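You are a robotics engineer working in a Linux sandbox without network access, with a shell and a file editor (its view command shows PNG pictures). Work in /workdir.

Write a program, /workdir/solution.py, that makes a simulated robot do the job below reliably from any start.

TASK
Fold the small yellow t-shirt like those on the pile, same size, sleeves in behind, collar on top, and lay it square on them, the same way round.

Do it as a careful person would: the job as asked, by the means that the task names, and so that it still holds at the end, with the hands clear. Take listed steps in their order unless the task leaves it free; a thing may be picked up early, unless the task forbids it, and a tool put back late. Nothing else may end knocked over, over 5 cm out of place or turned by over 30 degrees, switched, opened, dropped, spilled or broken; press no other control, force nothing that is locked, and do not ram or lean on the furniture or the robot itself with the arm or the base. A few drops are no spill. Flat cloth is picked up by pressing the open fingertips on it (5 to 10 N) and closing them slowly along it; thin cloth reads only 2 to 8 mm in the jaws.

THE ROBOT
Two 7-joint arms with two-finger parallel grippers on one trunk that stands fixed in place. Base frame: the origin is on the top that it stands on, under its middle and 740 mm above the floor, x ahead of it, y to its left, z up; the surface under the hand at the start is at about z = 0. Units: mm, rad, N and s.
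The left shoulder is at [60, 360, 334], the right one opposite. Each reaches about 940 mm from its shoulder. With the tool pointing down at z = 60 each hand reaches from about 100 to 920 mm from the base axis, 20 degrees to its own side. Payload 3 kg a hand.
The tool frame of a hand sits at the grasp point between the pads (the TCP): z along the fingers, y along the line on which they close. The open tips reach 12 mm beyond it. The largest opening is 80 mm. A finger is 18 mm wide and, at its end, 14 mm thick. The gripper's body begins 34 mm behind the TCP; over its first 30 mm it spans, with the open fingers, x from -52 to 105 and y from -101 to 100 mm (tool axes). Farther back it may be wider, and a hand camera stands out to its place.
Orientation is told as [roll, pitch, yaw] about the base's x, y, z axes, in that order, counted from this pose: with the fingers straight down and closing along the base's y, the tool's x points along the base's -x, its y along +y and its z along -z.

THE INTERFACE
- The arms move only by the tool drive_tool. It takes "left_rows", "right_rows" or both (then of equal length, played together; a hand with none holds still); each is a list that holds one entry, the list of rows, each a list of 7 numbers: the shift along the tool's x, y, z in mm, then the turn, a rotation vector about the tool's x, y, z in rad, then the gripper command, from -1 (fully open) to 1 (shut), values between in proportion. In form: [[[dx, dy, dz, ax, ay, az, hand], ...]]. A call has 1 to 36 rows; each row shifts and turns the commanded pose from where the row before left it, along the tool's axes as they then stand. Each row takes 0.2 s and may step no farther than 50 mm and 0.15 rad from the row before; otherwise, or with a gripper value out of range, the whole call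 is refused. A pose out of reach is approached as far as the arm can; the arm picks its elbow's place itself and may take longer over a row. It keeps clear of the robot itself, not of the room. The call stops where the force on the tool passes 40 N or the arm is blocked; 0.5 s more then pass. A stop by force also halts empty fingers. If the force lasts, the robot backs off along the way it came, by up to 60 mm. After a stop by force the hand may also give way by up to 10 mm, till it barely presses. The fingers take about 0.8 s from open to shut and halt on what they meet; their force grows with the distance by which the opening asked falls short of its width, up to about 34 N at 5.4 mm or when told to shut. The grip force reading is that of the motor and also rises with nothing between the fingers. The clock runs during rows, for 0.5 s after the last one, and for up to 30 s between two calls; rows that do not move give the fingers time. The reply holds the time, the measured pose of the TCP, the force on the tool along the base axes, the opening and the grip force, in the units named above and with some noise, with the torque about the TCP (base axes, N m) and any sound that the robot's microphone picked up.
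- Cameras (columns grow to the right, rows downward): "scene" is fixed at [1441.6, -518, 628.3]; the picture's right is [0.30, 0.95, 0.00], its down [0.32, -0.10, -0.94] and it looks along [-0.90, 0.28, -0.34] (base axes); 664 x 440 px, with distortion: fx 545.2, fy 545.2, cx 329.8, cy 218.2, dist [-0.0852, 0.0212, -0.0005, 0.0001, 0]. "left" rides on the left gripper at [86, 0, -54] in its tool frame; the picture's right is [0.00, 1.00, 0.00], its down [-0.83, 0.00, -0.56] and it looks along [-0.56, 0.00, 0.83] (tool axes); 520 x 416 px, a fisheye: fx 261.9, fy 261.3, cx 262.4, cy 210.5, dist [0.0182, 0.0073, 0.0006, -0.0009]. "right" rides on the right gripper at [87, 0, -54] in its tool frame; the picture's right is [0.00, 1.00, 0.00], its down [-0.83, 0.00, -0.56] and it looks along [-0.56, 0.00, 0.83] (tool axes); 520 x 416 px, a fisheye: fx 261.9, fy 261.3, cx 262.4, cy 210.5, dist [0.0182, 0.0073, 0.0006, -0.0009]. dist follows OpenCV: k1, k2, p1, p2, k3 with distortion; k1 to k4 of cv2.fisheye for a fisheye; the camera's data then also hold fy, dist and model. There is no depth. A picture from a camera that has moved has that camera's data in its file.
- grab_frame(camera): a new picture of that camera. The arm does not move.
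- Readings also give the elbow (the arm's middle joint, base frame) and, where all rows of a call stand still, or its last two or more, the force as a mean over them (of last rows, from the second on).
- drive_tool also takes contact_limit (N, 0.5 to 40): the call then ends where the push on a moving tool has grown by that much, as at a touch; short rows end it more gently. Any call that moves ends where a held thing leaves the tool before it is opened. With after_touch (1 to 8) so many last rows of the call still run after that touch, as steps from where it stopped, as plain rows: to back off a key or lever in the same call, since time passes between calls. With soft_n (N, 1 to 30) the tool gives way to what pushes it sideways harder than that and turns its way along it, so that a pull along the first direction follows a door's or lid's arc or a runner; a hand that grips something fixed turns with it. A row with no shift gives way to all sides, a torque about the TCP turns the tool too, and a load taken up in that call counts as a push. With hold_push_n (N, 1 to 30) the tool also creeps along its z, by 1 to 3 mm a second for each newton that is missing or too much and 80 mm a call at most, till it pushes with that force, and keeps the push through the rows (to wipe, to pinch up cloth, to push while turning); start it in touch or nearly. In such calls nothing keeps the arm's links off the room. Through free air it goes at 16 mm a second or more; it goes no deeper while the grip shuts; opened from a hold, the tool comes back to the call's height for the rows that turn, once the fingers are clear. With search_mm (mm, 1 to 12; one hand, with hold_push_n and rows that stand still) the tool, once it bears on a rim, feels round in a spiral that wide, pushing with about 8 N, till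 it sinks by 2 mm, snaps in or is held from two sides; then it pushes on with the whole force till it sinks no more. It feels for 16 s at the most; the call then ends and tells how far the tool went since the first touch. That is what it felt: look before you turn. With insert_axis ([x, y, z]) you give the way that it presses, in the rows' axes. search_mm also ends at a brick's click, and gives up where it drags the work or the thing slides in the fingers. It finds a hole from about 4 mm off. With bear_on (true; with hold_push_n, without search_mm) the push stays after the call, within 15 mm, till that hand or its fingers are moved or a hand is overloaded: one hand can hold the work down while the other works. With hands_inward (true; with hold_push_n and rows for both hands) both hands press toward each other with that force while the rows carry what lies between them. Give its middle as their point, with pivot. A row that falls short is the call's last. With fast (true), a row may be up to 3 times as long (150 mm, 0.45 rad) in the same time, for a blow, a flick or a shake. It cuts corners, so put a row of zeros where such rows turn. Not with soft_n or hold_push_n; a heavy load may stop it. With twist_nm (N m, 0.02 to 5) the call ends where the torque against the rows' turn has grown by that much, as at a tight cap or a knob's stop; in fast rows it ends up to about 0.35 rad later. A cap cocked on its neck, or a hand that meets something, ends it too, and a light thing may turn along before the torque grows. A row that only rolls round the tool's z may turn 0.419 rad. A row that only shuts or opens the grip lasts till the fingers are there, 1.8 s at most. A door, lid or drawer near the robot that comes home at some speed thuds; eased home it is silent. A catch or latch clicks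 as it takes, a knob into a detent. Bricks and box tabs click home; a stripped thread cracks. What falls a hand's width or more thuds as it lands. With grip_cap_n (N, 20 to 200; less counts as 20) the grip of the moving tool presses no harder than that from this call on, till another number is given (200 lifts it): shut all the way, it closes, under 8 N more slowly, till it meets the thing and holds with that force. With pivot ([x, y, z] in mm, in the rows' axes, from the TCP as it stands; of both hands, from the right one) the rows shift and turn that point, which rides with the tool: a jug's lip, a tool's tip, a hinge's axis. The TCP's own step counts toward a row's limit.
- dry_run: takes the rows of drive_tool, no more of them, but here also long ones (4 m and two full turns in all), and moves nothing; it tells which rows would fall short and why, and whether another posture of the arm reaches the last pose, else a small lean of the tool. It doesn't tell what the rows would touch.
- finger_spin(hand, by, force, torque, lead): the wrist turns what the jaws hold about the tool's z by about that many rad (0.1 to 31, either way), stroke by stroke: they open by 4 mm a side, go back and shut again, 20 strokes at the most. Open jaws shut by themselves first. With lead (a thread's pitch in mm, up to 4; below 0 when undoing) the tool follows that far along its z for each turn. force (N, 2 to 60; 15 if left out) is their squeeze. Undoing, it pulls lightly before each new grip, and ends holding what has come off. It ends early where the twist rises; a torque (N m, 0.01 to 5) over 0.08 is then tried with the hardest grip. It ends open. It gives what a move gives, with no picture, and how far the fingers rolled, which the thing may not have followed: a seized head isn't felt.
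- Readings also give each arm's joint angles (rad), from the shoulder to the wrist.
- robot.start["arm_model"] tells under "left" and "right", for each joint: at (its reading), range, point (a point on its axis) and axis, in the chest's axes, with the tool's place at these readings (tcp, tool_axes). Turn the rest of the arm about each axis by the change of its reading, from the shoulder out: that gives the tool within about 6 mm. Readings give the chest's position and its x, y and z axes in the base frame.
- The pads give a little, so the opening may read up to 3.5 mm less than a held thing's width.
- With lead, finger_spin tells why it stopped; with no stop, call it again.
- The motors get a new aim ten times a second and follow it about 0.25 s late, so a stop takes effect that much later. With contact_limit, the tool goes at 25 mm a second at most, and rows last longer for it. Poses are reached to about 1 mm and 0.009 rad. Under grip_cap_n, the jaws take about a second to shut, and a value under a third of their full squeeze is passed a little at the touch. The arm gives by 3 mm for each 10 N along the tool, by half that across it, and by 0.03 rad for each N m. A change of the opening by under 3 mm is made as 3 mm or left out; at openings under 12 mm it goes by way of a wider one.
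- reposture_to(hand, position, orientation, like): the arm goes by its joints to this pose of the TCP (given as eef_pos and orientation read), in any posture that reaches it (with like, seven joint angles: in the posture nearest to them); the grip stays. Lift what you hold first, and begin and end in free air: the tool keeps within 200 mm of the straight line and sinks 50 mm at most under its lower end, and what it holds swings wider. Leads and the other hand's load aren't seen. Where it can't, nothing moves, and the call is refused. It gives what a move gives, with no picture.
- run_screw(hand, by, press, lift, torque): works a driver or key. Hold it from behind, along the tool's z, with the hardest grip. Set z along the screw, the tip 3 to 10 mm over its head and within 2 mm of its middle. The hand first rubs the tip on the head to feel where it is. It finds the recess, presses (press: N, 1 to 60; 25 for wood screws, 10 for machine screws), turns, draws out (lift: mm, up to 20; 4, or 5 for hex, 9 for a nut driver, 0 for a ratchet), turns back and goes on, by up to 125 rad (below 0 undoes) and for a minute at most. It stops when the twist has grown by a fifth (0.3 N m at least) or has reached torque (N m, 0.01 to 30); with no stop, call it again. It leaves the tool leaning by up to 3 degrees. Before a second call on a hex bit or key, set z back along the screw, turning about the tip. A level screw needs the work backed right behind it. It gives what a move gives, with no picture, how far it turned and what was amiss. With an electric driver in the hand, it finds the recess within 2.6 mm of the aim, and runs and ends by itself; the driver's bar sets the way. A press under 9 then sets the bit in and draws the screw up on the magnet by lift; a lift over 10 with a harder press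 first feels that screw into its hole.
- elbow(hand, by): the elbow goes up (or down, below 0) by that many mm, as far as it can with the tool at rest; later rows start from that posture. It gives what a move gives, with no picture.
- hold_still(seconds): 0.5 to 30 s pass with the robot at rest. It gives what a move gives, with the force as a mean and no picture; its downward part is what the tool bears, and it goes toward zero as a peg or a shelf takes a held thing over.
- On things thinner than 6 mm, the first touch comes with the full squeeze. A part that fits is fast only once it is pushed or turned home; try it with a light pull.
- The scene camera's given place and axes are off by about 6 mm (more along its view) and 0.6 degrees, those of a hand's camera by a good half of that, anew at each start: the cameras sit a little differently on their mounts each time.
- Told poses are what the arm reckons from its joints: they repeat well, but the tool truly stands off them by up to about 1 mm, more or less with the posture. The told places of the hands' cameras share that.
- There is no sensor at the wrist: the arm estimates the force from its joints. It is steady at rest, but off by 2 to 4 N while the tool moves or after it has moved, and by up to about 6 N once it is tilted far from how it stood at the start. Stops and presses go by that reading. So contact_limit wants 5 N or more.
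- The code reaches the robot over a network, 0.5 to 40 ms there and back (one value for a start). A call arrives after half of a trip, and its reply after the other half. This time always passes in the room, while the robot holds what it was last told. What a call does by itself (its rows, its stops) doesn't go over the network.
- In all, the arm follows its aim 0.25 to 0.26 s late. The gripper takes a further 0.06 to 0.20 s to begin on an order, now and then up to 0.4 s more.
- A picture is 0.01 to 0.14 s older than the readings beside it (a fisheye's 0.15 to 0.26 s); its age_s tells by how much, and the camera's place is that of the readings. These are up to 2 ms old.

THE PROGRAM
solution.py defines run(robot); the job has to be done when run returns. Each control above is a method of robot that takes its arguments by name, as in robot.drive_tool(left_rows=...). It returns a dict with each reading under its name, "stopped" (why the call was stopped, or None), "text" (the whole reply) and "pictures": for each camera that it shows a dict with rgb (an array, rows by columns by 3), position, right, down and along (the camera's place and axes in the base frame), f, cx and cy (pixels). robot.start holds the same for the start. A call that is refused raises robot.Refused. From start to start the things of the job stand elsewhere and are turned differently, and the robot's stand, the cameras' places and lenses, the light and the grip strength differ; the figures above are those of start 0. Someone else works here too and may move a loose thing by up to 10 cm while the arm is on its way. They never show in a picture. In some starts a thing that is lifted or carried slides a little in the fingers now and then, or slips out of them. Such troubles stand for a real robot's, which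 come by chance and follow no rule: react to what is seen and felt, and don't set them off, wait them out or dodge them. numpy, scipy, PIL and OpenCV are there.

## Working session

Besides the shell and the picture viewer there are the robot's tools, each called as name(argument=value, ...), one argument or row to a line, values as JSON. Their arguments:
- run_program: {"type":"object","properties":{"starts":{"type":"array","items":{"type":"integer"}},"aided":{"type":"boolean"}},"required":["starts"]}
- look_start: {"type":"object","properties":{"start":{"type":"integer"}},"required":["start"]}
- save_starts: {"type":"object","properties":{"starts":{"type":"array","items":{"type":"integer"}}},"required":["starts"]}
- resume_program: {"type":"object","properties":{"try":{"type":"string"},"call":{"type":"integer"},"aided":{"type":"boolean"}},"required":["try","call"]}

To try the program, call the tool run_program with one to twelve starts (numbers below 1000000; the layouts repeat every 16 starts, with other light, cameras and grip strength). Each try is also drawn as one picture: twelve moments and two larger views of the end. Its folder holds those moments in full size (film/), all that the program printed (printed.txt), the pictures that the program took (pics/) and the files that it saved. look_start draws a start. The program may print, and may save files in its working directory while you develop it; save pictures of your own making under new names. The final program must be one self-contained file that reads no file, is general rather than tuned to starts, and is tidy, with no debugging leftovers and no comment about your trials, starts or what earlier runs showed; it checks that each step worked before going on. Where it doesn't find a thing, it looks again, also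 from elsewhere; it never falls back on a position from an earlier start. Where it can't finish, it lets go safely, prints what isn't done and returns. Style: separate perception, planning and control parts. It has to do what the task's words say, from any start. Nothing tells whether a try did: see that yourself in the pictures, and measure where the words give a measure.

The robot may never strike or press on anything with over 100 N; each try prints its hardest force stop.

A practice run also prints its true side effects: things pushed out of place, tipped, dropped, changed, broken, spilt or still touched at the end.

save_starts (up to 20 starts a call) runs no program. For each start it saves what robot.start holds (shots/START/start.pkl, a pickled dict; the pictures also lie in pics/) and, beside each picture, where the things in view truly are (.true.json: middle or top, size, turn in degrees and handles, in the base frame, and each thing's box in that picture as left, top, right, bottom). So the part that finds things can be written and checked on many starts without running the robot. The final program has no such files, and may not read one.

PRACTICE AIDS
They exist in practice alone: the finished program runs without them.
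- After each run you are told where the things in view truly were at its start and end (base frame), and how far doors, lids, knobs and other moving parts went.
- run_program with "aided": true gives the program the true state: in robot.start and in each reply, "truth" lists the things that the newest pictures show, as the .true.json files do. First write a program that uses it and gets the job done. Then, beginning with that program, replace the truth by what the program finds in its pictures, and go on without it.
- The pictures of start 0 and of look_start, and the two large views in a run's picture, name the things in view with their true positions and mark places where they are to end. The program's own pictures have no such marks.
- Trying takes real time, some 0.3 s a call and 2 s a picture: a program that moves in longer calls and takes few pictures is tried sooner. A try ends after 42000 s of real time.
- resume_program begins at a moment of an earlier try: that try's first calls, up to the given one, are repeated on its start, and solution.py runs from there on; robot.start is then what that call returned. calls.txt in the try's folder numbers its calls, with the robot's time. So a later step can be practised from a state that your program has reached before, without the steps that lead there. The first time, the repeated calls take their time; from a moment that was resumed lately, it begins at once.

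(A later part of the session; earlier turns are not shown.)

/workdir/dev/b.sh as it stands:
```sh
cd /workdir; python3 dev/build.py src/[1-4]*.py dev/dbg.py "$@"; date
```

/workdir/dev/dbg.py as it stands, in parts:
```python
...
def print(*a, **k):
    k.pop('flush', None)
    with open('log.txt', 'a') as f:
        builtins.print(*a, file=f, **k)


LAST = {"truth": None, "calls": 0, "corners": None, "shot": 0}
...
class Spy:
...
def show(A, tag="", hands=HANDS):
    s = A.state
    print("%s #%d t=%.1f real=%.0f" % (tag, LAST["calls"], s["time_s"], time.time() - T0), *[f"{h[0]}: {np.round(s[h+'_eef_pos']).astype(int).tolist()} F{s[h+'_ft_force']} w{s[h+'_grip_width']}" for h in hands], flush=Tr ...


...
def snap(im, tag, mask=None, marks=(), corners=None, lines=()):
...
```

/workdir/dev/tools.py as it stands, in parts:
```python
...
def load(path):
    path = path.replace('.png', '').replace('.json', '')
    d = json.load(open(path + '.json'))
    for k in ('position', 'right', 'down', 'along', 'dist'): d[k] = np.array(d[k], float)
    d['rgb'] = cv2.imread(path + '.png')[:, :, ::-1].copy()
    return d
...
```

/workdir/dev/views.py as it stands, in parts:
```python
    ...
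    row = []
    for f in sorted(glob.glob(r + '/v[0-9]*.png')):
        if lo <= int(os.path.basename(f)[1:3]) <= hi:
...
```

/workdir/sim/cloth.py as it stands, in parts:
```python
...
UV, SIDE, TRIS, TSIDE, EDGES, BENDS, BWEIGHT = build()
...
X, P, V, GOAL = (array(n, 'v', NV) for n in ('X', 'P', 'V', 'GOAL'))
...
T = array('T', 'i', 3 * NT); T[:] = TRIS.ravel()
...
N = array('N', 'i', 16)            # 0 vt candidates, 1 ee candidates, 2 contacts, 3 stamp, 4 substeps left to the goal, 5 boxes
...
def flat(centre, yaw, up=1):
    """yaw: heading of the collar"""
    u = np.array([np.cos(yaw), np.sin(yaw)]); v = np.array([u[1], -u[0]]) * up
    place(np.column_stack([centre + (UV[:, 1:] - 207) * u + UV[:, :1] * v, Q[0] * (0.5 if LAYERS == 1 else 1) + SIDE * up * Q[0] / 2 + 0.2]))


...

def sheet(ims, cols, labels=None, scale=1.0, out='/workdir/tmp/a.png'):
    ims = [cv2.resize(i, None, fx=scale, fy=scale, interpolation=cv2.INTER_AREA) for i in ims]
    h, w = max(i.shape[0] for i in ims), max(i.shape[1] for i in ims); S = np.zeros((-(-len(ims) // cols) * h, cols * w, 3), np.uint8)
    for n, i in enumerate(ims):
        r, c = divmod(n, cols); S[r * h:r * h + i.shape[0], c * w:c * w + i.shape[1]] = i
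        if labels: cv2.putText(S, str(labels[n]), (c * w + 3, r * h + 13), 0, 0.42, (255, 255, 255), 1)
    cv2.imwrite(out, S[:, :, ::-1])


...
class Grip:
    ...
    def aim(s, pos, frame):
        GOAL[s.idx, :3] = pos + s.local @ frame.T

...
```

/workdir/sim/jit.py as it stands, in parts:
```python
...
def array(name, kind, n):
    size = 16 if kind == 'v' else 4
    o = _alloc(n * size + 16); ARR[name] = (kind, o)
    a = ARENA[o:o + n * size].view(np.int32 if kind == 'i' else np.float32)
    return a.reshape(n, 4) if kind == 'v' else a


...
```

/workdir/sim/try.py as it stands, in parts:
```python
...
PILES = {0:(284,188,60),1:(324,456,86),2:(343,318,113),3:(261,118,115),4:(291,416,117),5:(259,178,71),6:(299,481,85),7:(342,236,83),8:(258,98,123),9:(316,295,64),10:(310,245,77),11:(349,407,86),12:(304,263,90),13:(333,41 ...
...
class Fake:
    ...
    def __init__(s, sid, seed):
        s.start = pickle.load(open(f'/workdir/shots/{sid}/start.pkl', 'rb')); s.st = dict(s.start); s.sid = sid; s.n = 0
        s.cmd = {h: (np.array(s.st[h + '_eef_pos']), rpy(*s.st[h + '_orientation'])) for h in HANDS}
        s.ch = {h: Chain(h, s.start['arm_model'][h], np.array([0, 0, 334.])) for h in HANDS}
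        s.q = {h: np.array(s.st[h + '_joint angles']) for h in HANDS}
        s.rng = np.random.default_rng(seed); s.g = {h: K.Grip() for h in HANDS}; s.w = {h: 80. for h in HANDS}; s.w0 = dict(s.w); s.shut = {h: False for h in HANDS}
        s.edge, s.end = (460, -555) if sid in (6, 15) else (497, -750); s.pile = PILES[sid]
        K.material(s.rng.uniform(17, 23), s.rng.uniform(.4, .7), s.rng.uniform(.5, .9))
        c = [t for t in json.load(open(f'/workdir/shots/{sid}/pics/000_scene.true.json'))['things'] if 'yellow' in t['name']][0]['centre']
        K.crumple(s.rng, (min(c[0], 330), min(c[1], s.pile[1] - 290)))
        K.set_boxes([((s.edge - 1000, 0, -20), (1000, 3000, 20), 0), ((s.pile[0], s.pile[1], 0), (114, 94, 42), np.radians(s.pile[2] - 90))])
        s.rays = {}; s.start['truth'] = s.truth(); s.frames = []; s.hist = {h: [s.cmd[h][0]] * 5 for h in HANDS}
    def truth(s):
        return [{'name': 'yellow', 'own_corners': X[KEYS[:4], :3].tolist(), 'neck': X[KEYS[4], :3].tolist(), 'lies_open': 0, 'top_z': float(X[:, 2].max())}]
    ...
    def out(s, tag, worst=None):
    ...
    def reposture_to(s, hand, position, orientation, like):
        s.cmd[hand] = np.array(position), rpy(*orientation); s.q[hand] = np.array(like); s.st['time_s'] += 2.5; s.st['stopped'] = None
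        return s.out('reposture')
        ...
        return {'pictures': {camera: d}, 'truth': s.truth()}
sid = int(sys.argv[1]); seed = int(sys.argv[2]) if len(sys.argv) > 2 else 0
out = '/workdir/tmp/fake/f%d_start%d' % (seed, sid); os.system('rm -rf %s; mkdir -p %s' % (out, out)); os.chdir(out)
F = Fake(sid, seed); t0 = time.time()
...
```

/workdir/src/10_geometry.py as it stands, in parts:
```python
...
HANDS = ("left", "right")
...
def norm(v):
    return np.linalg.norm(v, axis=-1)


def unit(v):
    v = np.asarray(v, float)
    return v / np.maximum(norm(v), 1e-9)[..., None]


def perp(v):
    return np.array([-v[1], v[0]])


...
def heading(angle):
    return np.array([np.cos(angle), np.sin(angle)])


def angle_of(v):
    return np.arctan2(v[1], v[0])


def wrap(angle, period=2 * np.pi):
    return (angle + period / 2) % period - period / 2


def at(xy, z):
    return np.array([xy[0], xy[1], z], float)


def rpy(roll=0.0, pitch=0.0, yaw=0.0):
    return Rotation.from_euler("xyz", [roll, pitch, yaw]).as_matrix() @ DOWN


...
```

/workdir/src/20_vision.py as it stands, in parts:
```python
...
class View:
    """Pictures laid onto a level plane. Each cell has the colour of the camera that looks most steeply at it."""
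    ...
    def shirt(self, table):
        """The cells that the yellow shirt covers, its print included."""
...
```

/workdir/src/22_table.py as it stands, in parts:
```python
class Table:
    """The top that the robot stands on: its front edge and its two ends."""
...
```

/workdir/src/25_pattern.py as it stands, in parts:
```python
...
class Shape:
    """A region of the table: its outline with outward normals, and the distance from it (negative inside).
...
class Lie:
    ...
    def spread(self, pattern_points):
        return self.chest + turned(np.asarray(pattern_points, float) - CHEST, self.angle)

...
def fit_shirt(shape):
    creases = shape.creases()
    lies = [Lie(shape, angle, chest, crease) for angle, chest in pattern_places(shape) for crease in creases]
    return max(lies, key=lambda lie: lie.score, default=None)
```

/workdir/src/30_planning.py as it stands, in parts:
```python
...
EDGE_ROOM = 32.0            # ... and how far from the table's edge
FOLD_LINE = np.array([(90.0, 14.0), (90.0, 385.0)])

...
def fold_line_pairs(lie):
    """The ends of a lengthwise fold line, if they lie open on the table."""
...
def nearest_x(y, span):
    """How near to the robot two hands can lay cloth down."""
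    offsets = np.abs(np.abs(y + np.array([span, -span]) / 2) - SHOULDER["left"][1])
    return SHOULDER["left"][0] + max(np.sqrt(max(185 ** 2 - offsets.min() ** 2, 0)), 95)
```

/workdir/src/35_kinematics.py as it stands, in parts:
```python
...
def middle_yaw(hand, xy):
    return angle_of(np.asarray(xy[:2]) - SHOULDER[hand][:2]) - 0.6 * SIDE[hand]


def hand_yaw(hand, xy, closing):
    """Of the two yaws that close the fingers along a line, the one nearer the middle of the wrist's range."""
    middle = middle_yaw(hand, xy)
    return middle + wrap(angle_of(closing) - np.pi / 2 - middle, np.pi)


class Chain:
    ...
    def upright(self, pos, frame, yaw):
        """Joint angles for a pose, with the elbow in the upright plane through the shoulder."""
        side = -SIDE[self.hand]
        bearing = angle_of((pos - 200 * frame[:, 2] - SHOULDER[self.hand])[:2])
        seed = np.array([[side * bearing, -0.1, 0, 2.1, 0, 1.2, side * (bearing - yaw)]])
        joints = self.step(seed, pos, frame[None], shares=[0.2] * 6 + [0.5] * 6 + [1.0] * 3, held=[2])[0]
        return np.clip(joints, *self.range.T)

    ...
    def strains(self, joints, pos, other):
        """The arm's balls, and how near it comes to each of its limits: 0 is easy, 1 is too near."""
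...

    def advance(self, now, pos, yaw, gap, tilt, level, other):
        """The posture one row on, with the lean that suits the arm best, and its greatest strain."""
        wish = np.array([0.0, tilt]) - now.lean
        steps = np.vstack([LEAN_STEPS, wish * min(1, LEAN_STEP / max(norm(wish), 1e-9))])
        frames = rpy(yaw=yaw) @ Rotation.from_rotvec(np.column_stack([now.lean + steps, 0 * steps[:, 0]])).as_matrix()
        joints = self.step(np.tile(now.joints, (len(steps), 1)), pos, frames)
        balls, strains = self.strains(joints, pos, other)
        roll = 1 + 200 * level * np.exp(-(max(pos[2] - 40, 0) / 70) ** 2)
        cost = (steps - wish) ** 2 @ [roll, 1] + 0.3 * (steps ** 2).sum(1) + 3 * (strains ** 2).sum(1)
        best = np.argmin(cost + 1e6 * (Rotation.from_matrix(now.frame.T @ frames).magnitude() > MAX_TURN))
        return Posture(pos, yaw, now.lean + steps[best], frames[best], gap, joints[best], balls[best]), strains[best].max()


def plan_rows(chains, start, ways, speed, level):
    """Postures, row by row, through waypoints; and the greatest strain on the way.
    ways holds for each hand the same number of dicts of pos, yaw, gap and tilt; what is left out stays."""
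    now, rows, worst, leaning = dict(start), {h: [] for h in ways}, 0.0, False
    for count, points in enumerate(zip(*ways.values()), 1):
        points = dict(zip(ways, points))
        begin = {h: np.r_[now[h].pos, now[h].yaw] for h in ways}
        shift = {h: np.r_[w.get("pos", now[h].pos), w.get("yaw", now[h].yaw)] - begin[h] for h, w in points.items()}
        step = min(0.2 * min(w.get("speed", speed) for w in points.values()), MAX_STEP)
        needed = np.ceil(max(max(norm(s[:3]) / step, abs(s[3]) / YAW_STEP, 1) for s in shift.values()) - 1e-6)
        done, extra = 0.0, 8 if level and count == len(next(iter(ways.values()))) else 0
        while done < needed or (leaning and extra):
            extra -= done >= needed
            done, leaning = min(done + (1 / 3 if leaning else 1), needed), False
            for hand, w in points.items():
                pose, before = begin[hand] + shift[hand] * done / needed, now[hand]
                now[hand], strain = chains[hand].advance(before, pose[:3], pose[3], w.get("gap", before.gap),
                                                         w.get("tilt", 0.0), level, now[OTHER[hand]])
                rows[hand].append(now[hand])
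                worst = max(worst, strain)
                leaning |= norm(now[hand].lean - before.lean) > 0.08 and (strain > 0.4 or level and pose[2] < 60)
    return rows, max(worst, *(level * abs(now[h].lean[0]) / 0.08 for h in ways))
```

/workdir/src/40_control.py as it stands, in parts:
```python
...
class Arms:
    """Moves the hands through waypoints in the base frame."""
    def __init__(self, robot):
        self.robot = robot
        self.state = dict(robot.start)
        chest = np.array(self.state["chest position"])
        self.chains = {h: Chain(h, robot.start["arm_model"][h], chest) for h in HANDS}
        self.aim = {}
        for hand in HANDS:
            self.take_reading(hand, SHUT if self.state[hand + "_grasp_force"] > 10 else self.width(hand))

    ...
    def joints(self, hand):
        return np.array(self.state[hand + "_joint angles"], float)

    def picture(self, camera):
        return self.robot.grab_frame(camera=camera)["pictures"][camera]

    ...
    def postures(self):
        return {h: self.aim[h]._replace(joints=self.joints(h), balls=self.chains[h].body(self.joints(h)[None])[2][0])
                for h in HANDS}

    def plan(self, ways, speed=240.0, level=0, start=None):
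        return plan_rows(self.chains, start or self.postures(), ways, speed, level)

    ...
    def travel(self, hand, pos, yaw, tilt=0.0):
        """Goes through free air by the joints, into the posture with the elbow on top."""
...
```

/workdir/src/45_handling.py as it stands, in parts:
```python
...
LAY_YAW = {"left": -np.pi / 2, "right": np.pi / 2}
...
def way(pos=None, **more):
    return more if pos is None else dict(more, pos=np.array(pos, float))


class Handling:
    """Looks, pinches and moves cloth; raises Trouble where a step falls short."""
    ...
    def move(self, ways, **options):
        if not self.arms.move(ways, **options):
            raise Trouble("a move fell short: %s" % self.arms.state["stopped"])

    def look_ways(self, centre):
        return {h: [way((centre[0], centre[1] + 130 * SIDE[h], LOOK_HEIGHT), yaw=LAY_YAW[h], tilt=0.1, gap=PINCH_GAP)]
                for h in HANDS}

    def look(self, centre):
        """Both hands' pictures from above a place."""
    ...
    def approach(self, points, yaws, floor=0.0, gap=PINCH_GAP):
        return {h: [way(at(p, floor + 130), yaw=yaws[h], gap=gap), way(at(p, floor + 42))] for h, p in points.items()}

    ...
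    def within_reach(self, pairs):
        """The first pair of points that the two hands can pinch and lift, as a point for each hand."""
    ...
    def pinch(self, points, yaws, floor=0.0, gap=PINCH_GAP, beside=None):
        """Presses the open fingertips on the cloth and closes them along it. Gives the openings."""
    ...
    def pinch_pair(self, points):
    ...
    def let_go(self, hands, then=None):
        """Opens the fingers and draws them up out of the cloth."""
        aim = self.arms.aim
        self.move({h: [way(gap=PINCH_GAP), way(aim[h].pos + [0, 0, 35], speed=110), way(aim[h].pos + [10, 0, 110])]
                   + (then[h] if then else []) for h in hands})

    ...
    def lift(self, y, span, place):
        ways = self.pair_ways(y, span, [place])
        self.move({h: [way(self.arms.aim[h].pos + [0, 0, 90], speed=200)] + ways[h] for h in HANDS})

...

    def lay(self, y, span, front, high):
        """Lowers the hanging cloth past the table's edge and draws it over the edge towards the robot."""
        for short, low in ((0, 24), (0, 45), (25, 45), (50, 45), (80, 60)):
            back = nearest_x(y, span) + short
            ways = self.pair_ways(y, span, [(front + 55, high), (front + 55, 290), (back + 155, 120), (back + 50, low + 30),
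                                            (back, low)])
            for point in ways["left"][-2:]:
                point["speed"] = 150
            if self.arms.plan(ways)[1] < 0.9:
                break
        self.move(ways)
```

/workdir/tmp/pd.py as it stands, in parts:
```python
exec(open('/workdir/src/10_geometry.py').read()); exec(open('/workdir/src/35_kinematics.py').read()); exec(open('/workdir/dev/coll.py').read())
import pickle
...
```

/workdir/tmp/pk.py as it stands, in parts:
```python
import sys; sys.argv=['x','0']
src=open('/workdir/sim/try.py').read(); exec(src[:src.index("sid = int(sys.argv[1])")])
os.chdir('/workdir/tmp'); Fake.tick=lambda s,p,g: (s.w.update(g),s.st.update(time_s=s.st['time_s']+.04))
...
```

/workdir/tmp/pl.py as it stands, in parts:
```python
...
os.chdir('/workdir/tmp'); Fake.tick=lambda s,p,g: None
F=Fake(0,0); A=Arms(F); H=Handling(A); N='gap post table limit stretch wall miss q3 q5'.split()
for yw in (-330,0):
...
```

```bash
cd /workdir; python3 - <<'E'
p='src/35_kinematics.py'; s=open(p).read()
s=s.replace("def advance(self, now, pos, yaw, gap, tilt, level, other):","def advance(self, now, pos, yaw, gap, lean, level, other):").replace("wish = np.array([0.0, tilt]) - now.lean","wish = lean - now.lean")
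s=s.replace('w.get("tilt", 0.0), level','w.get("lean", (0.0, 0.0)), level').replace("pos, yaw, gap and tilt;","pos, yaw, gap and lean;")
open(p,'w').write(s)
p='src/45_handling.py'; s=open(p).read()
s=s.replace("tilt=0.1, gap","lean=(0, 0.1), gap")
s=s.replace('''    def lay(self, y, span, front, high):''','''    def lay(self, y, span, front, high, nearest=0.0):''').replace("back = nearest_x(y, span) + short","back = max(nearest_x(y, span), nearest) + short")
open(p,'w').write(s)
p='src/30_planning.py'; s=open(p).read()
s=s.replace("FOLD_LINE = np.array([(90.0, 14.0), (90.0, 385.0)])","FOLD_LINE = np.array([(108.0, 14.0), (108.0, 378.0)])")
open(p,'w').write(s)
E
cat > tmp/pp.py <<'E'
import sys; sys.argv=['x','0']
src=open('/workdir/sim/try.py').read(); exec(src[:src.index("sid = int(sys.argv[1])")])
os.chdir('/workdir/tmp'); Fake.tick=lambda s,p,g: None
F=Fake(0,0); A=Arms(F); H=Handling(A); N='gap post table limit stretch wall miss q3 q5'.split()
A.travel('right',(400,-520,400),0)
for sid,(x,y,t) in PILES.items():
    ax=heading(np.radians(t-90)); c=np.array([x,y])-ax*110; out=[]
    for roll in (0,.5,.9):
      for before in (40,):
        yaw=-np.pi/2+np.radians(t-90)
        A.travel('left',(380,-200,330),yaw)
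        ways=[way(at(c+ax*s,z),yaw=yaw,lean=(roll,0)) for s,z in ((100,310),(-before,310),(-before,262),(40,215),(130,130),(185,80),(210,66))]
        rows,s=A.plan({'left':ways}); h='left'; o=A.postures()['right']
        S=np.array([A.chains[h].strains(r.joints[None],r.pos,o)[1][0] for r in rows[h]]); i,k=np.unravel_index(S.argmax(),S.shape)
        out.append('%s %.2f@%d/%d l%s e%s'%(N[k],S.max(),i,len(S),rows[h][i].lean.round(1),rows[h][-1].lean.round(1)))
    builtins.print(sid,c.round(),' | '.join(out))
builtins.print(rpy(yaw=-np.pi/2)@Rotation.from_rotvec([.5,0,0]).as_matrix()[:,2])
E
bash dev/b.sh dev/e13.py; LAYERS=1 python3 tmp/pp.py
```

```text
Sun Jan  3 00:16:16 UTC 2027
0 [189. 243.] post 0.87@13/26 l[0.6 0. ] e[0.2 0. ] | post 0.61@11/23 l[0.7 0. ] e[0.5 0. ] | table 0.28@20/21 l[0.8 0. ] e[0.8 0. ]
1 [214. 464.] wall 0.73@16/29 l[0.7 0.1] e[0.4 0. ] | wall 0.54@15/28 l[0.7 0. ] e[ 0.5 -0.1] | wall 0.29@16/26 l[1.  0.1] e[ 0.8 -0. ]
2 [242. 275.] limit 0.51@14/24 l[0.4 0.4] e[0.1 0.1] | limit 0.40@14/23 l[0.7 0.2] e[0.5 0. ] | table 0.28@22/23 l[0.8 0. ] e[0.8 0. ]
3 [161.  72.] post 0.47@10/21 l[0.1 0. ] e[0.1 0. ] | limit 0.05@12/20 l[0.5 0.2] e[0.5 0.1] | table 0.27@19/20 l[0.8 0.2] e[0.8 0.2]
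4 [193. 366.] post 0.62@17/29 l[0.6 0.6] e[0.3 0.3] | wall 0.58@14/28 l[0.7 0.2] e[0.5 0. ] | post 0.65@15/27 l[1.  0.2] e[0.8 0. ]
5 [155. 214.] limit 0.44@10/24 l[0.3 0.2] e[0.1 0.1] | limit 0.61@12/22 l[0.7 0.2] e[0.5 0. ] | table 0.28@20/21 l[0.8 0. ] e[0.8 0. ]
6 [189. 491.] wall 0.72@17/35 l[0.8 0.1] e[ 0.3 -0. ] | wall 0.76@16/30 l[0.7 0. ] e[ 0.5 -0. ] | wall 0.35@17/27 l[1.1 0.1] e[0.8 0. ]
7 [233. 249.] wall 0.54@12/25 l[0.3 0.1] e[0. 0.] | limit 0.41@13/23 l[0.6 0.1] e[0.5 0. ] | table 0.28@21/22 l[0.8 0. ] e[0.8 0. ]
8 [166.  38.] post 0.43@9/20 l[ 0.1 -0.1] e[0.1 0.1] | q5 0.06@17/19 l[0.4 0.1] e[0.4 0.1] | q5 0.17@10/19 l[0.6 0.2] e[0.7 0.2]
9 [217. 343.] post 0.98@15/28 l[0.7 0. ] e[ 0.3 -0. ] | post 0.87@13/25 l[0.7 0. ] e[0.5 0. ] | table 0.28@22/23 l[0.8 0. ] e[0.8 0. ]
10 [203. 270.] post 0.73@14/27 l[0.6 0.2] e[0.2 0.1] | post 0.67@12/24 l[0.7 0.1] e[0.5 0. ] | table 0.28@21/22 l[0.8 0. ] e[0.8 0. ]
11 [239. 415.] wall 0.76@15/28 l[0.5 0.1] e[0.3 0. ] | wall 0.71@15/26 l[0.7 0. ] e[0.5 0. ] | table 0.28@24/25 l[0.8 0. ] e[0.8 0. ]
12 [194. 263.] limit 0.57@15/25 l[0.5 0.5] e[0.2 0.1] | wall 0.49@12/24 l[0.7 0.1] e[0.5 0. ] | limit 0.32@13/22 l[1.  0.1] e[0.8 0. ]
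13 [233. 464.] wall 0.75@15/29 l[0.6 0. ] e[0.3 0. ] | wall 0.50@17/28 l[0.9 0. ] e[ 0.5 -0. ] | table 0.28@25/26 l[0.8 0. ] e[0.8 0. ]
14 [204. 230.] limit 0.62@13/23 l[0.4 0.4] e[0. 0.] | limit 0.44@12/22 l[0.7 0.1] e[0.5 0. ] | table 0.28@20/21 l[0.8 0. ] e[0.8 0. ]
15 [129. 527.] q3 0.78@37/44 l[0.5 0.5] e[0.6 0.1] | wall 0.75@17/37 l[0.9 0.2] e[0.7 0.1] | wall 0.66@17/34 l[1.  0.2] e[0.8 0.2]
[-4.79425539e-01 -1.06453854e-16 -8.77582562e-01]
```

```bash
cd /workdir; cat > dev/e14.py <<'E'


def see(H, table, centre, tag):
    view = View(H.look(centre)); m = view.shirt(table); S = Shape(m, table.front); L = fit_shirt(S)
    LAST["snap"] = lambda marks=(): snap(view.rgb, tag + "_%d" % L.score, None, marks, truth(), [L.edge] if L.score > 300 else [])
    return view, S, L


def arc(start, end, rise=0.85, low=16.0, high=28.0, count=6):
    radius = norm(end - start) / 2
    return [way(at(start + (end - start) * (1 - np.cos(t)) / 2, low + (high - low) * t / np.pi + rise * radius * np.sin(t)))
            for t in np.linspace(0, np.pi, count + 1)[1:]]


def box(S, u):
    (_, _), (a, b), ang = cv2.minAreaRect(S.edge.astype(np.float32))
    ang = angle_of(u) + wrap(np.radians(ang) - angle_of(u), np.pi / 2); u = heading(ang); v = perp(u)
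    U, V = np.percentile(S.edge @ u, [7, 93]), np.percentile(S.edge @ v, [12, 88])
    print("   box", np.ptp(U).round(), np.ptp(V).round(), "full", np.ptp(S.edge @ u).round(), np.ptp(S.edge @ v).round(), "angle", np.degrees(ang).round(1), "centre", (U.mean() * u + V.mean() * v).round())
    return u, v, U, V


def best_yaw(H, hand, p, closing, path):
    first = hand_yaw(hand, p, closing); out = []
    for yaw in (first, first + np.pi, first - np.pi):
        if abs(yaw - middle_yaw(hand, p)) < 2.7:
            rows, s = H.arms.plan({hand: H.approach({hand: p}, {hand: yaw})[hand] + [way(at(p, 24))] + path})
            out.append((s + len(rows[hand]) / 200, yaw))
    print("   yaws", np.round(out, 2).tolist())
    return min(out)[1]


def run(robot):
    A = Arms(Spy(robot)); H = Handling(A)
    table = Table(FRONT, -786, 700); yw = -330; centre = (340, yw); pile = PILES[SID]
    for h in HANDS:
        A.aim[h] = A.aim[h]._replace(yaw=LAY_YAW[h] + wrap(A.aim[h].yaw - LAY_YAW[h]))
    if "A" in STAGES:
        view, S, L = see(H, table, centre, "preA")
        grips = H.within_reach(fold_line_pairs(L)); LAST["snap"](list(grips.values()))
        H.pinch_pair(grips); show(A, "pinched")
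        H.lift(yw, 362, (430, 400)); show(A, "lifted"); A.picture("scene")
        H.lay(yw, 362, table.front, 370, table.front - 314); show(A, "laid")
        H.let_go(HANDS, H.look_ways(centre)); show(A, "A done")
    if "B" in STAGES:
        view, S, L = see(H, table, centre, "preB")
        side = 1 if (L.spread([100, 200]) - L.spread([0, 200]))[0] > 0 else -1
        v = unit(L.spread([100 * side, 200]) - L.spread([0, 200]))
        va = [(L.crease[0] - L.spread([0, u])) @ L.crease[1] for u in (0, 400)]
        print("crease A at", np.round(va))
        marks = [(137, 14), (182, 328)]
        pts = [L.spread([m[0] * side, m[1]]) for m in marks]
        ends = [p - v * 2 * (m[0] - 94) for p, m in zip(pts, marks)]
        k = int(pts[1][1] > pts[0][1])
        grips, ends = {"left": pts[k], "right": pts[1 - k]}, {"left": ends[k], "right": ends[1 - k]}
        LAST["snap"](list(grips.values()) + list(ends.values()))
        yaws = {h: LAY_YAW[h] + wrap(angle_of(v), np.pi) for h in HANDS}
        H.pinch(grips, yaws); show(A, "pinched")
        H.move({h: arc(grips[h], ends[h]) for h in HANDS}, speed=130); show(A, "folded"); A.picture("scene")
        H.let_go(HANDS, H.look_ways(centre)); show(A, "B done")
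    if "L" in STAGES:
        view, S, L = see(H, table, centre, "preL"); T = truth(say=False)
        u, v, U, V = box(S, unit(T[4, :2] - T[:2, :2].mean(0)))
        g = u * (U[0] + 14) + v * V.mean(); to = g + u * 2 * (np.ptp(U) - 221 - 14)
        LAST["snap"]([g, to])
        path = arc(g, to, 0.7, 16, 38)
        H.move({"left": [way((420, 50, 430))]})
        yaw = best_yaw(H, "right", g, u, path)
        H.pinch({"right": g}, {"right": yaw}); show(A, "pinched")
        H.move({"right": path[:3]}, speed=150); A.picture("scene")
        H.move({"right": path[3:]}, speed=150); show(A, "folded"); A.picture("scene")
        H.let_go(["right"], H.look_ways(centre)); show(A, "L done")
    if "C" in STAGES:
        view, S, L = see(H, table, centre, "preC"); T = truth(say=False)
        u, v, U, V = box(S, unit(T[4, :2] - S.centre))
        g = u * (U[0] + 14) + v * V.mean(); LAST["snap"]([g])
        turn = np.radians(pile[2] - 90); axis = heading(turn); end = np.array(pile[:2]) - axis * 110
        yaw = angle_of(u) - np.pi / 2; yaw = -np.pi / 2 + wrap(yaw + np.pi / 2)
        H.move({"right": [way((330, -720, 400))]})
        H.pinch({"left": g}, {"left": yaw}, gap=50); show(A, "pinched")
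        H.move({"left": [way(at(g + u * a, z)) for a, z in ((10, 80), (40, 160), (100, 240), (150, 310))]}, speed=150); show(A, "hung"); A.picture("scene"); A.picture("right")
        H.move({"left": [way(at(end + axis * 100, 320), yaw=turn - np.pi / 2, lean=(0.6, 0))]}); A.picture("scene")
        H.move({"left": [way(at(end + axis * s, z), lean=(0.9, 0)) for s, z in ((-30, 310), (-30, 268), (40, 215))]}, speed=150); A.picture("scene")
        H.move({"left": [way(at(end + axis * s, z), lean=(0.9, 0)) for s, z in ((130, 135), (185, 85), (210, 68))]}, speed=120); show(A, "put"); A.picture("scene")
        p = A.aim["left"].pos; z = A.aim["left"].frame[:, 2]
        H.move({"left": [way(gap=36, lean=(0.9, 0)), way(p - 40 * z, lean=(0.9, 0), speed=100), way(p - 60 * z + [0, 0, 80], lean=(0.6, 0)), way((pile[0] + 60, pile[1] - 86, 430))]}); show(A, "C done")
        view = View([A.picture("left")], 55); A.picture("scene"); snap(view.rgb, "end", None, corners=truth())
        box(Shape(view.shirt(table)), axis); print("pile", pile)
    else:
        see(H, table, centre, "end"); LAST["snap"]()


SID, FRONT, STAGES = 12, 516, "ABLC"
E
bash dev/b.sh dev/e14.py; cat > tmp/pre.py <<'E'
K.flat(np.array([290.,-330]),np.pi/2+.05,1); X[:,0]=np.maximum(X[:,0],X[:,0]); K.advance(10)
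for h in HANDS:
    F.reposture_to(h,[340,-330+130*SIDE[h],430],[0,0,LAY_YAW[h]],F.ch[h].upright(np.array([340,-330+130*SIDE[h],430.]),rpy(0,0,LAY_YAW[h]),LAY_YAW[h])); F.start.update(F.st)
E
grep -n "def flat" -A12 sim/cloth.py; cd sim; sed -i 's/s.edge, s.end = (460, -555) if sid in (6, 15) else (497, -750)/s.edge, s.end = (464, -555) if sid in (6, 15) else (514, -750)/' try.py;  LAYERS=2 python3 try.py 12 5 "exec(open('/workdir/tmp/pre.py').read())" 2>&1 | tail; cat ../tmp/fake/f5_start12/log.txt | cut -c1-170; cd ..; python3 dev/views.py f5 0.9
```

```text
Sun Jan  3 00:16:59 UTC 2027
389:def flat(centre, yaw, up=1):
390-    """yaw: heading of the collar"""
391-    u = np.array([np.cos(yaw), np.sin(yaw)]); v = np.array([u[1], -u[0]]) * up
392-    place(np.column_stack([centre + (UV[:, 1:] - 207) * u + UV[:, :1] * v, Q[0] * (0.5 if LAYERS == 1 else 1) + SIDE * up * Q[0] / 2 + 0.2]))
393-
394-
395-def vertex(v, u):
396-    return int(np.argmin(np.linalg.norm(UV - [v, u], axis=1) - 0.01 * SIDE))
397-
398-
399-KEYS = [vertex(-155, 0), vertex(155, 0), vertex(239, 306), vertex(-239, 306), vertex(0, 403)]
400-material(); set_boxes([((0, 0, -500), (3000, 3000, 500), 0)])
401-
call 1 reposture [ 340 -200  430] [ 521. -205.  339.] ['clear -64 Llink7-Rfore']
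calls 51 time 79 real 20
   truth [[146, -544, 1], [455, -529, 1], [522, -219, -6], [46, -243, 1]] neck [280, -134, 3] open 0 top 3.083362340927124
pinched #6 t=13.4 real=3 l: [174, -165, 15] F[0.0, 0.2, 0.0] w4.0 r: [192, -529, 15] F[-0.2, 0.2, -0.3] w4.0
lifted #7 t=16.4 real=4 l: [430, -149, 400] F[-0.2, 0.2, -0.5] w4.0 r: [430, -511, 400] F[-0.4, 0.4, 0.2] w4.0
laid #9 t=20.7 real=5 l: [202, -149, 24] F[-1.2, 0.4, 0.4] w4.0 r: [202, -511, 24] F[0.3, 0.4, 0.5] w4.0
A done #10 t=24.0 real=5 l: [340, -200, 430] F[-0.3, -0.2, 0.6] w44.0 r: [340, -460, 430] F[0.3, -0.2, -0.1] w44.0
crease A at [136.  95.]
   truth [[194, -517, 1], [450, -527, 1], [534, -221, -16], [300, -224, 1]] neck [300, -126, 3] open 0 top 21.875600814819336
pinched #16 t=30.8 real=6 l: [480, -202, 15] F[0.1, 0.1, 0.9] w4.0 r: [432, -515, 15] F[0.0, 0.2, 0.4] w4.0
folded #17 t=33.7 real=7 l: [304, -200, 28] F[0.1, 0.2, 0.1] w4.0 r: [346, -515, 28] F[-0.7, 0.8, 0.1] w4.0
B done #19 t=36.8 real=8 l: [340, -200, 430] F[-0.3, 0.3, 0.7] w44.0 r: [340, -460, 430] F[0.6, 0.3, -0.6] w44.0
   box 397.0 191.0 full 408.0 211.0 angle 88.1 centre [ 282. -323.]
   truth [[162, -520, 1], [296, -512, 5], [350, -199, 14], [301, -226, 1]] neck [307, -126, 3] open 0 top 23.594526290893555
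   yaws [[0.32, -0.03]]
pinched #25 t=45.0 real=9 l: [420, 50, 430] F[-1.0, -0.4, -0.0] w44.0 r: [276, -508, 15] F[-0.4, -0.1, 0.1] w4.0
folded #28 t=49.3 real=11 l: [420, 50, 430] F[0.1, -0.7, -0.3] w44.0 r: [287, -183, 38] F[0.7, -0.6, 0.6] w4.0
L done #30 t=53.6 real=12 l: [420, 50, 430] F[0.5, 0.2, -0.4] w44.0 r: [340, -460, 430] F[-0.0, -0.2, 0.8] w44.0
   box 199.0 202.0 full 205.0 220.0 angle 89.1 centre [ 284. -227.]
   truth [[265, -234, 31], [292, -158, 26], [352, -200, 11], [301, -226, 1]] neck [309, -133, 3] open 0 top 40.38236999511719
pinched #37 t=63.3 real=13 l: [283, -313, 18] F[-1.4, -0.2, -0.2] w8.0 r: [330, -720, 400] F[-0.1, 0.0, -0.2] w44.0
hung #38 t=66.4 real=15 l: [285, -162, 310] F[-0.1, 0.8, -0.8] w8.0 r: [330, -720, 400] F[0.5, -0.7, 1.1] w44.0
put #45 t=75.8 real=20 l: [404, 263, 68] F[-0.3, 0.7, -0.5] w8.0 r: [330, -720, 400] F[0.8, 0.6, -0.5] w44.0
C done #47 t=78.5 real=21 l: [364, 177, 430] F[1.0, 0.2, 0.5] w36.0 r: [330, -720, 400] F[0.6, -0.0, 0.2] w44.0
   truth [[249, 306, 43], [246, 266, 49], [173, 221, 18], [219, 296, 46]] neck [244, 293, 55] open 0 top 82.71918487548828
   box 233.0 152.0 full 251.0 174.0 angle 0.0 centre [300. 272.]
pile (304, 263, 90)
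```

```bash
cd /workdir; tail -n 3 runs/016_start12/calls.txt; cat > dev/off.py <<'E'
exec(open('/workdir/dev/tools.py').read()); ld=load; sh=sheet
for f in sorted(glob.glob('/workdir/src/[1-3]*.py')): exec(open(f).read())
def looks(run):
    """pairs of hand pictures taken one after the other"""
    fs=[f for f in sorted(glob.glob(run+'/pics/*_left.png')) if not os.path.basename(f).startswith('000')]; out=[]
    for f in fs:
        n=int(os.path.basename(f)[:3]); g=run+'/pics/%03d_right.png'%(n+1)
        if os.path.exists(g): out.append((n,[ld(f),ld(g)]))
    return out
E
cat > tmp/t.py <<'E'
exec(open('/workdir/dev/off.py').read())
n,p=looks('/workdir/runs/016_start12')[-1]; T=Table(516,-786,700); S=Shape(View(p).shirt(T),516); L=fit_shirt(S); print(n,L.score,fold_line_pairs(L))
E
python3 tmp/t.py
```

```text
82 141.9 s drive_tool
83 141.9 s grab_frame
84 141.9 s grab_frame
102 614.2979707889552 [(array([ 332.73455817, -134.5283338 ]), array([ 337.72088642, -498.49417908]))]
```

resume_program(
  try="016_start12",
  call=84,
  aided=true,
)

```text
start 12: the program ran to its end; ended at 234 s after 49 calls; force stops 2, the hardest at 40 N; side effects: child tee is still touched; picture: runs/017_start12/film.png
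truly, at the start (base frame, mm): small yellow t-shirt middle [258.0, 17.0, 22.0], its own corners (two of the hem, then the upper outer ends) [[305.0, 46.0, 3.0], [255.0, 11.0, 2.0], [218.0, 74.0, 1.0], [316.0, -92.0, 2.0]], the middle of its top edge [217.0, -24.0, 2.0], 22% lying open; folded white t-shirt middle [304.0, 263.0, 31.0], turned 90.0 degrees; folded red t-shirt middle [294.0, 272.0, 10.0], turned 87.0 degrees
truly, at the end (base frame, mm): small yellow t-shirt middle [278.0, 269.0, 63.0], its own corners (two of the hem, then the upper outer ends) [[199.0, 233.0, 43.0], [242.0, 260.0, 45.0], [192.0, 326.0, 38.0], [238.0, 273.0, 72.0]], the middle of its top edge [230.0, 265.0, 47.0], 24% lying open; folded white t-shirt middle [304.0, 268.0, 31.0], turned 92.0 degrees; folded red t-shirt middle [293.0, 274.0, 10.0], turned 89.0 degrees
```

```bash
cd /workdir; cat runs/017_start12/log.txt | cut -c1-190; ls runs/017_start12/pics | grep png | tr '\n' ' '; cat > dev/v2.py <<'E'
import sys,glob,os,cv2,numpy as np
# usage: v2.py RUNDIRGLOB scale cols [first last]
fs=sum([sorted(glob.glob(d+'/v[0-9]*.png')) for g in sys.argv[1].split(',') for d in sorted(glob.glob(('/workdir/tmp/fake/' if g[0]=='f' else '/workdir/runs/')+g+'*'))],[])
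sc=float(sys.argv[2]); cols=int(sys.argv[3]); lo,hi=(int(sys.argv[4]),int(sys.argv[5])) if len(sys.argv)>5 else (0,99); W=int(os.environ.get('W',280)); ims=[]
for f in fs:
    if not lo<=int(os.path.basename(f)[1:3])<=hi: continue
    im=cv2.imread(f); b,g,r=np.moveaxis(im.astype(float),2,0); m=((g-b)/(g+b+8)>.22)&(r>g); m[285:]=0
    c=int(np.clip(np.percentile(np.nonzero(m)[1],[1,99]).mean() if m.any() else 400,W//2,im.shape[1]-W//2))
    im=cv2.resize(im[65:290,c-W//2:c+W//2],None,fx=sc,fy=sc,interpolation=cv2.INTER_CUBIC if sc>1 else cv2.INTER_AREA)
    cv2.putText(im,f.split('/')[-2].replace('_start',':')+' '+os.path.basename(f)[1:-4],(3,13),0,.45,(0,0,255),1); ims.append(im)
ims+=[ims[0]*0]*(-len(ims)%cols)
cv2.imwrite('/workdir/tmp/a.png',np.vstack([np.hstack(ims[k:k+cols]) for k in range(0,len(ims),cols)]))
E
python3 dev/v2.py 017 1.35 3
```

```text
   truth [[366, -113, 2], [208, -128, 7], [308, -459, 15], [447, -452, 6]] neck [216, -538, 6] open 0.68 top 26.0
pinched #6 t=150.8 real=1169 l: [332, -137, 15] F[-0.3, -0.9, 1.8] w3.4 r: [338, -499, 16] F[-2.8, -1.4, 3.2] w3.4
lifted #7 t=153.4 real=1189 l: [430, -149, 401] F[-1.1, -0.3, -0.3] w3.4 r: [430, -511, 400] F[-0.2, 1.1, -2.8] w3.4
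laid #9 t=158.7 real=1228 l: [202, -148, 24] F[0.0, 0.2, 0.3] w3.4 r: [202, -510, 24] F[0.4, 0.2, 0.6] w3.4
A done #10 t=162.6 real=1237 l: [339, -200, 430] F[-0.3, -1.7, 0.9] w43.3 r: [339, -460, 429] F[-0.3, -1.1, -1.5] w43.3
crease A at [104. 114.]
   truth [[227, -126, 8], [436, -126, 2], [534, -449, 8], [299, -466, 10]] neck [298, -551, 2] open 0.79 top 22.0
pinched #16 t=175.0 real=1358 l: [426, -144, 15] F[-0.4, 0.1, 2.1] w4.4 r: [482, -456, 15] F[-1.3, 1.4, 2.0] w3.2
folded #17 t=178.0 real=1400 l: [340, -146, 29] F[0.7, 0.5, 0.6] w4.2 r: [305, -462, 27] F[0.3, -3.1, 0.3] w3.0
B done #19 t=181.7 real=1422 l: [340, -200, 430] F[-0.1, -0.8, -0.5] w44.3 r: [339, -459, 429] F[-0.1, -0.2, 0.1] w44.1
   box 418.0 173.0 full 428.0 176.0 angle -87.3 centre [ 296. -337.]
   truth [[239, -128, 8], [338, -126, 12], [352, -454, 18], [327, -464, 7]] neck [333, -547, 2] open 0.51 top 37.0
   yaws [[0.45, 0.05], [0.26, 3.19]]
pinched #25 t=196.2 real=1516 l: [420, 50, 430] F[0.1, -1.3, 0.0] w44.3 r: [288, -141, 17] F[1.3, -0.6, 3.8] w4.0
folded #28 t=201.2 real=1584 l: [420, 50, 430] F[0.1, -1.5, 0.2] w44.3 r: [303, -508, 35] F[1.3, -1.6, -1.2] w4.0
L done #30 t=205.8 real=1620 l: [420, 50, 430] F[0.5, -0.9, 0.8] w44.3 r: [339, -464, 427] F[0.4, -0.6, -0.8] w44.1
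   box 198.0 179.0 full 205.0 181.0 angle -87.8 centre [ 299. -438.]
   truth [[291, -484, 27], [326, -505, 57], [348, -451, 11], [325, -452, 7]] neck [330, -534, 2] open 0.26 top 57.0
pinched #37 t=218.3 real=1738 l: [297, -351, 22] F[0.1, 0.0, 1.4] w3.0 r: [328, -724, 395] F[1.2, -1.1, -1.6] w44.1
hung #38 t=221.2 real=1794 l: [301, -504, 307] F[-1.9, 0.7, 1.6] w3.0 r: [328, -724, 395] F[1.3, -0.9, -1.6] w44.1
put #45 t=230.5 real=2001 l: [406, 264, 74] F[-1.4, -0.9, 2.7] w2.9 r: [328, -724, 395] F[0.4, -3.0, -2.5] w44.1
C done #47 t=233.8 real=2079 l: [365, 174, 434] F[0.9, -0.1, 0.3] w35.9 r: [328, -724, 395] F[0.1, -2.0, -3.1] w44.1
   truth [[199, 233, 43], [242, 260, 45], [192, 326, 38], [238, 273, 72]] neck [230, 265, 47] open 0.24 top 94.0
   box 235.0 168.0 full 248.0 181.0 angle 6.9 centre [282. 266.]
pile (304, 263, 90)
105_right.png 106_left.png 107_right.png 114_scene.png 118_left.png 119_right.png 126_scene.png 128_left.png 129_right.png 137_scene.png 139_scene.png 142_left.png 143_right.png 150_scene.png 151_right.png 153_scene.png 155_scene.png 157_scene.png 159_left.png 160_scene.png 
```

View /workdir/tmp/a.png

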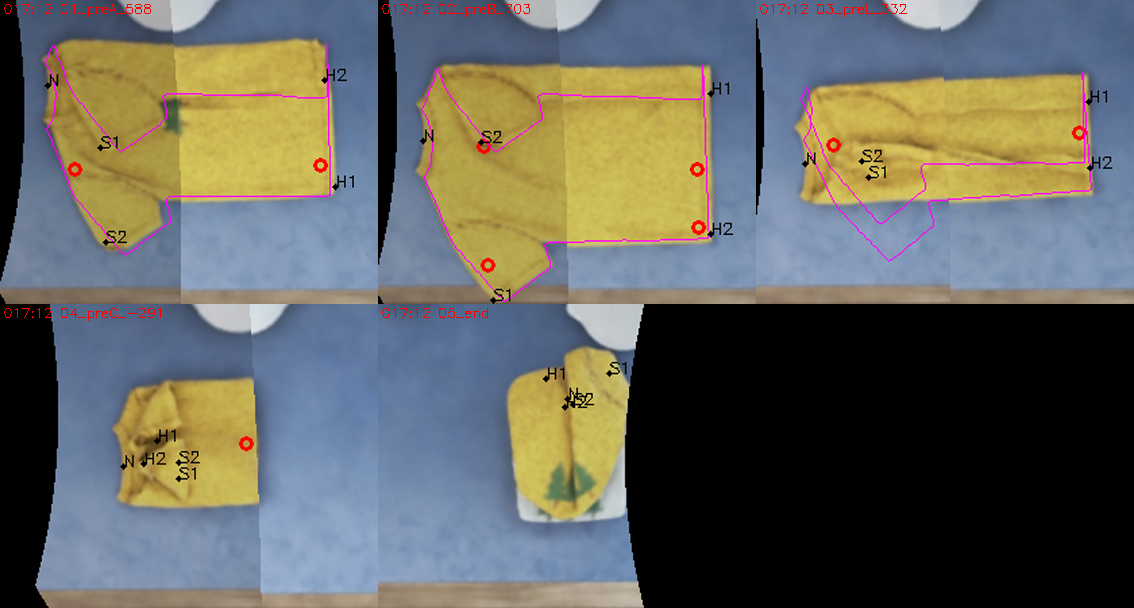

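```bash
cd /workdir; python3 - <<'E'
import cv2, numpy as np
d='/workdir/runs/017_start12/pics/'
ims=[]
for n in ('126_scene','137_scene','139_scene','150_scene','153_scene','155_scene','157_scene','160_scene','151_right'):
    im=cv2.imread(d+n+'.png'); b,g,r=np.moveaxis(im.astype(float),2,0); m=((g-b)/(g+b+8)>.27)&(r>g)&(g>.8*r)
    m=cv2.morphologyEx(m.astype(np.uint8),cv2.MORPH_OPEN,np.ones((5,5))); k,l,st,c=cv2.connectedComponentsWithStats(m); i=1+np.argmax(st[1:,4]); x,y=c[i].astype(int)
    R=95 if 'scene' in n else 130
    im=cv2.copyMakeBorder(im,R,R,R,R,0)[y:y+2*R-R//2-10,x:x+2*R]; im=cv2.resize(im,(380,280),interpolation=cv2.INTER_CUBIC); cv2.putText(im,n,(3,13),0,.45,(0,0,255),1); ims.append(im)
cv2.imwrite('/workdir/tmp/a.png',np.vstack([np.hstack(ims[k:k+3]) for k in (0,3,6)]))
E
```

```text
Traceback (most recent call last):
  File "<stdin>", line 6, in <module>
ValueError: attempt to get argmax of an empty sequence
```

View /workdir/tmp/a.png

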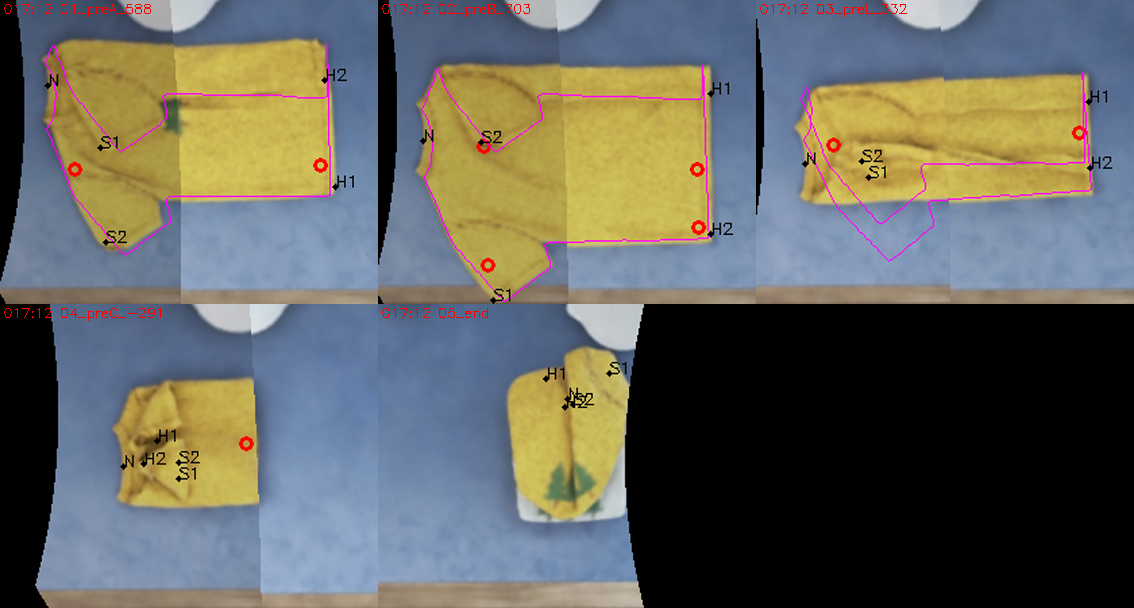

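```bash
cd /workdir; cat > dev/sc.py <<'E'
import sys,cv2,json,glob,numpy as np
# usage: sc.py RUNDIR cols halfwidth_mm  N:x,y,z ...
d=glob.glob('/workdir/runs/'+sys.argv[1]+'*')[0]+'/pics/'; cols=int(sys.argv[2]); half=float(sys.argv[3]); ims=[]
for a in sys.argv[4:]:
    n,p=a.split(':'); f=glob.glob(d+'%03d_*.json'%int(n))[0]; c=json.load(open(f)); im=cv2.imread(f[:-4]+'png')
    r=np.array(eval(p),float)-c['position']; x,y,z=(r@c[k] for k in ('right','down','along'))
    s=1/z if 'scene' in f else np.arctan2(np.hypot(x,y),z)/np.hypot(x,y)
    u,v=x*s*c['f']+c['cx'],y*s*c['f']+c['cy']; k=190/(half*c['f']/np.linalg.norm(r))
    im=cv2.warpAffine(im,np.array([[k,0,190-k*u],[0,k,150-k*v]]),(380,300),flags=cv2.INTER_CUBIC); cv2.putText(im,n,(3,13),0,.45,(0,0,255),1); ims.append(im)
ims+=[ims[0]*0]*(-len(ims)%cols)
cv2.imwrite('/workdir/tmp/a.png',np.vstack([np.hstack(ims[k:k+cols]) for k in range(0,len(ims),cols)]))
E
python3 dev/sc.py 017 3 220 137:300,-330,80 139:300,-440,50 150:300,-504,200 153:294,263,220 155:230,263,140 157:300,263,70
```

```text
(no output)
```

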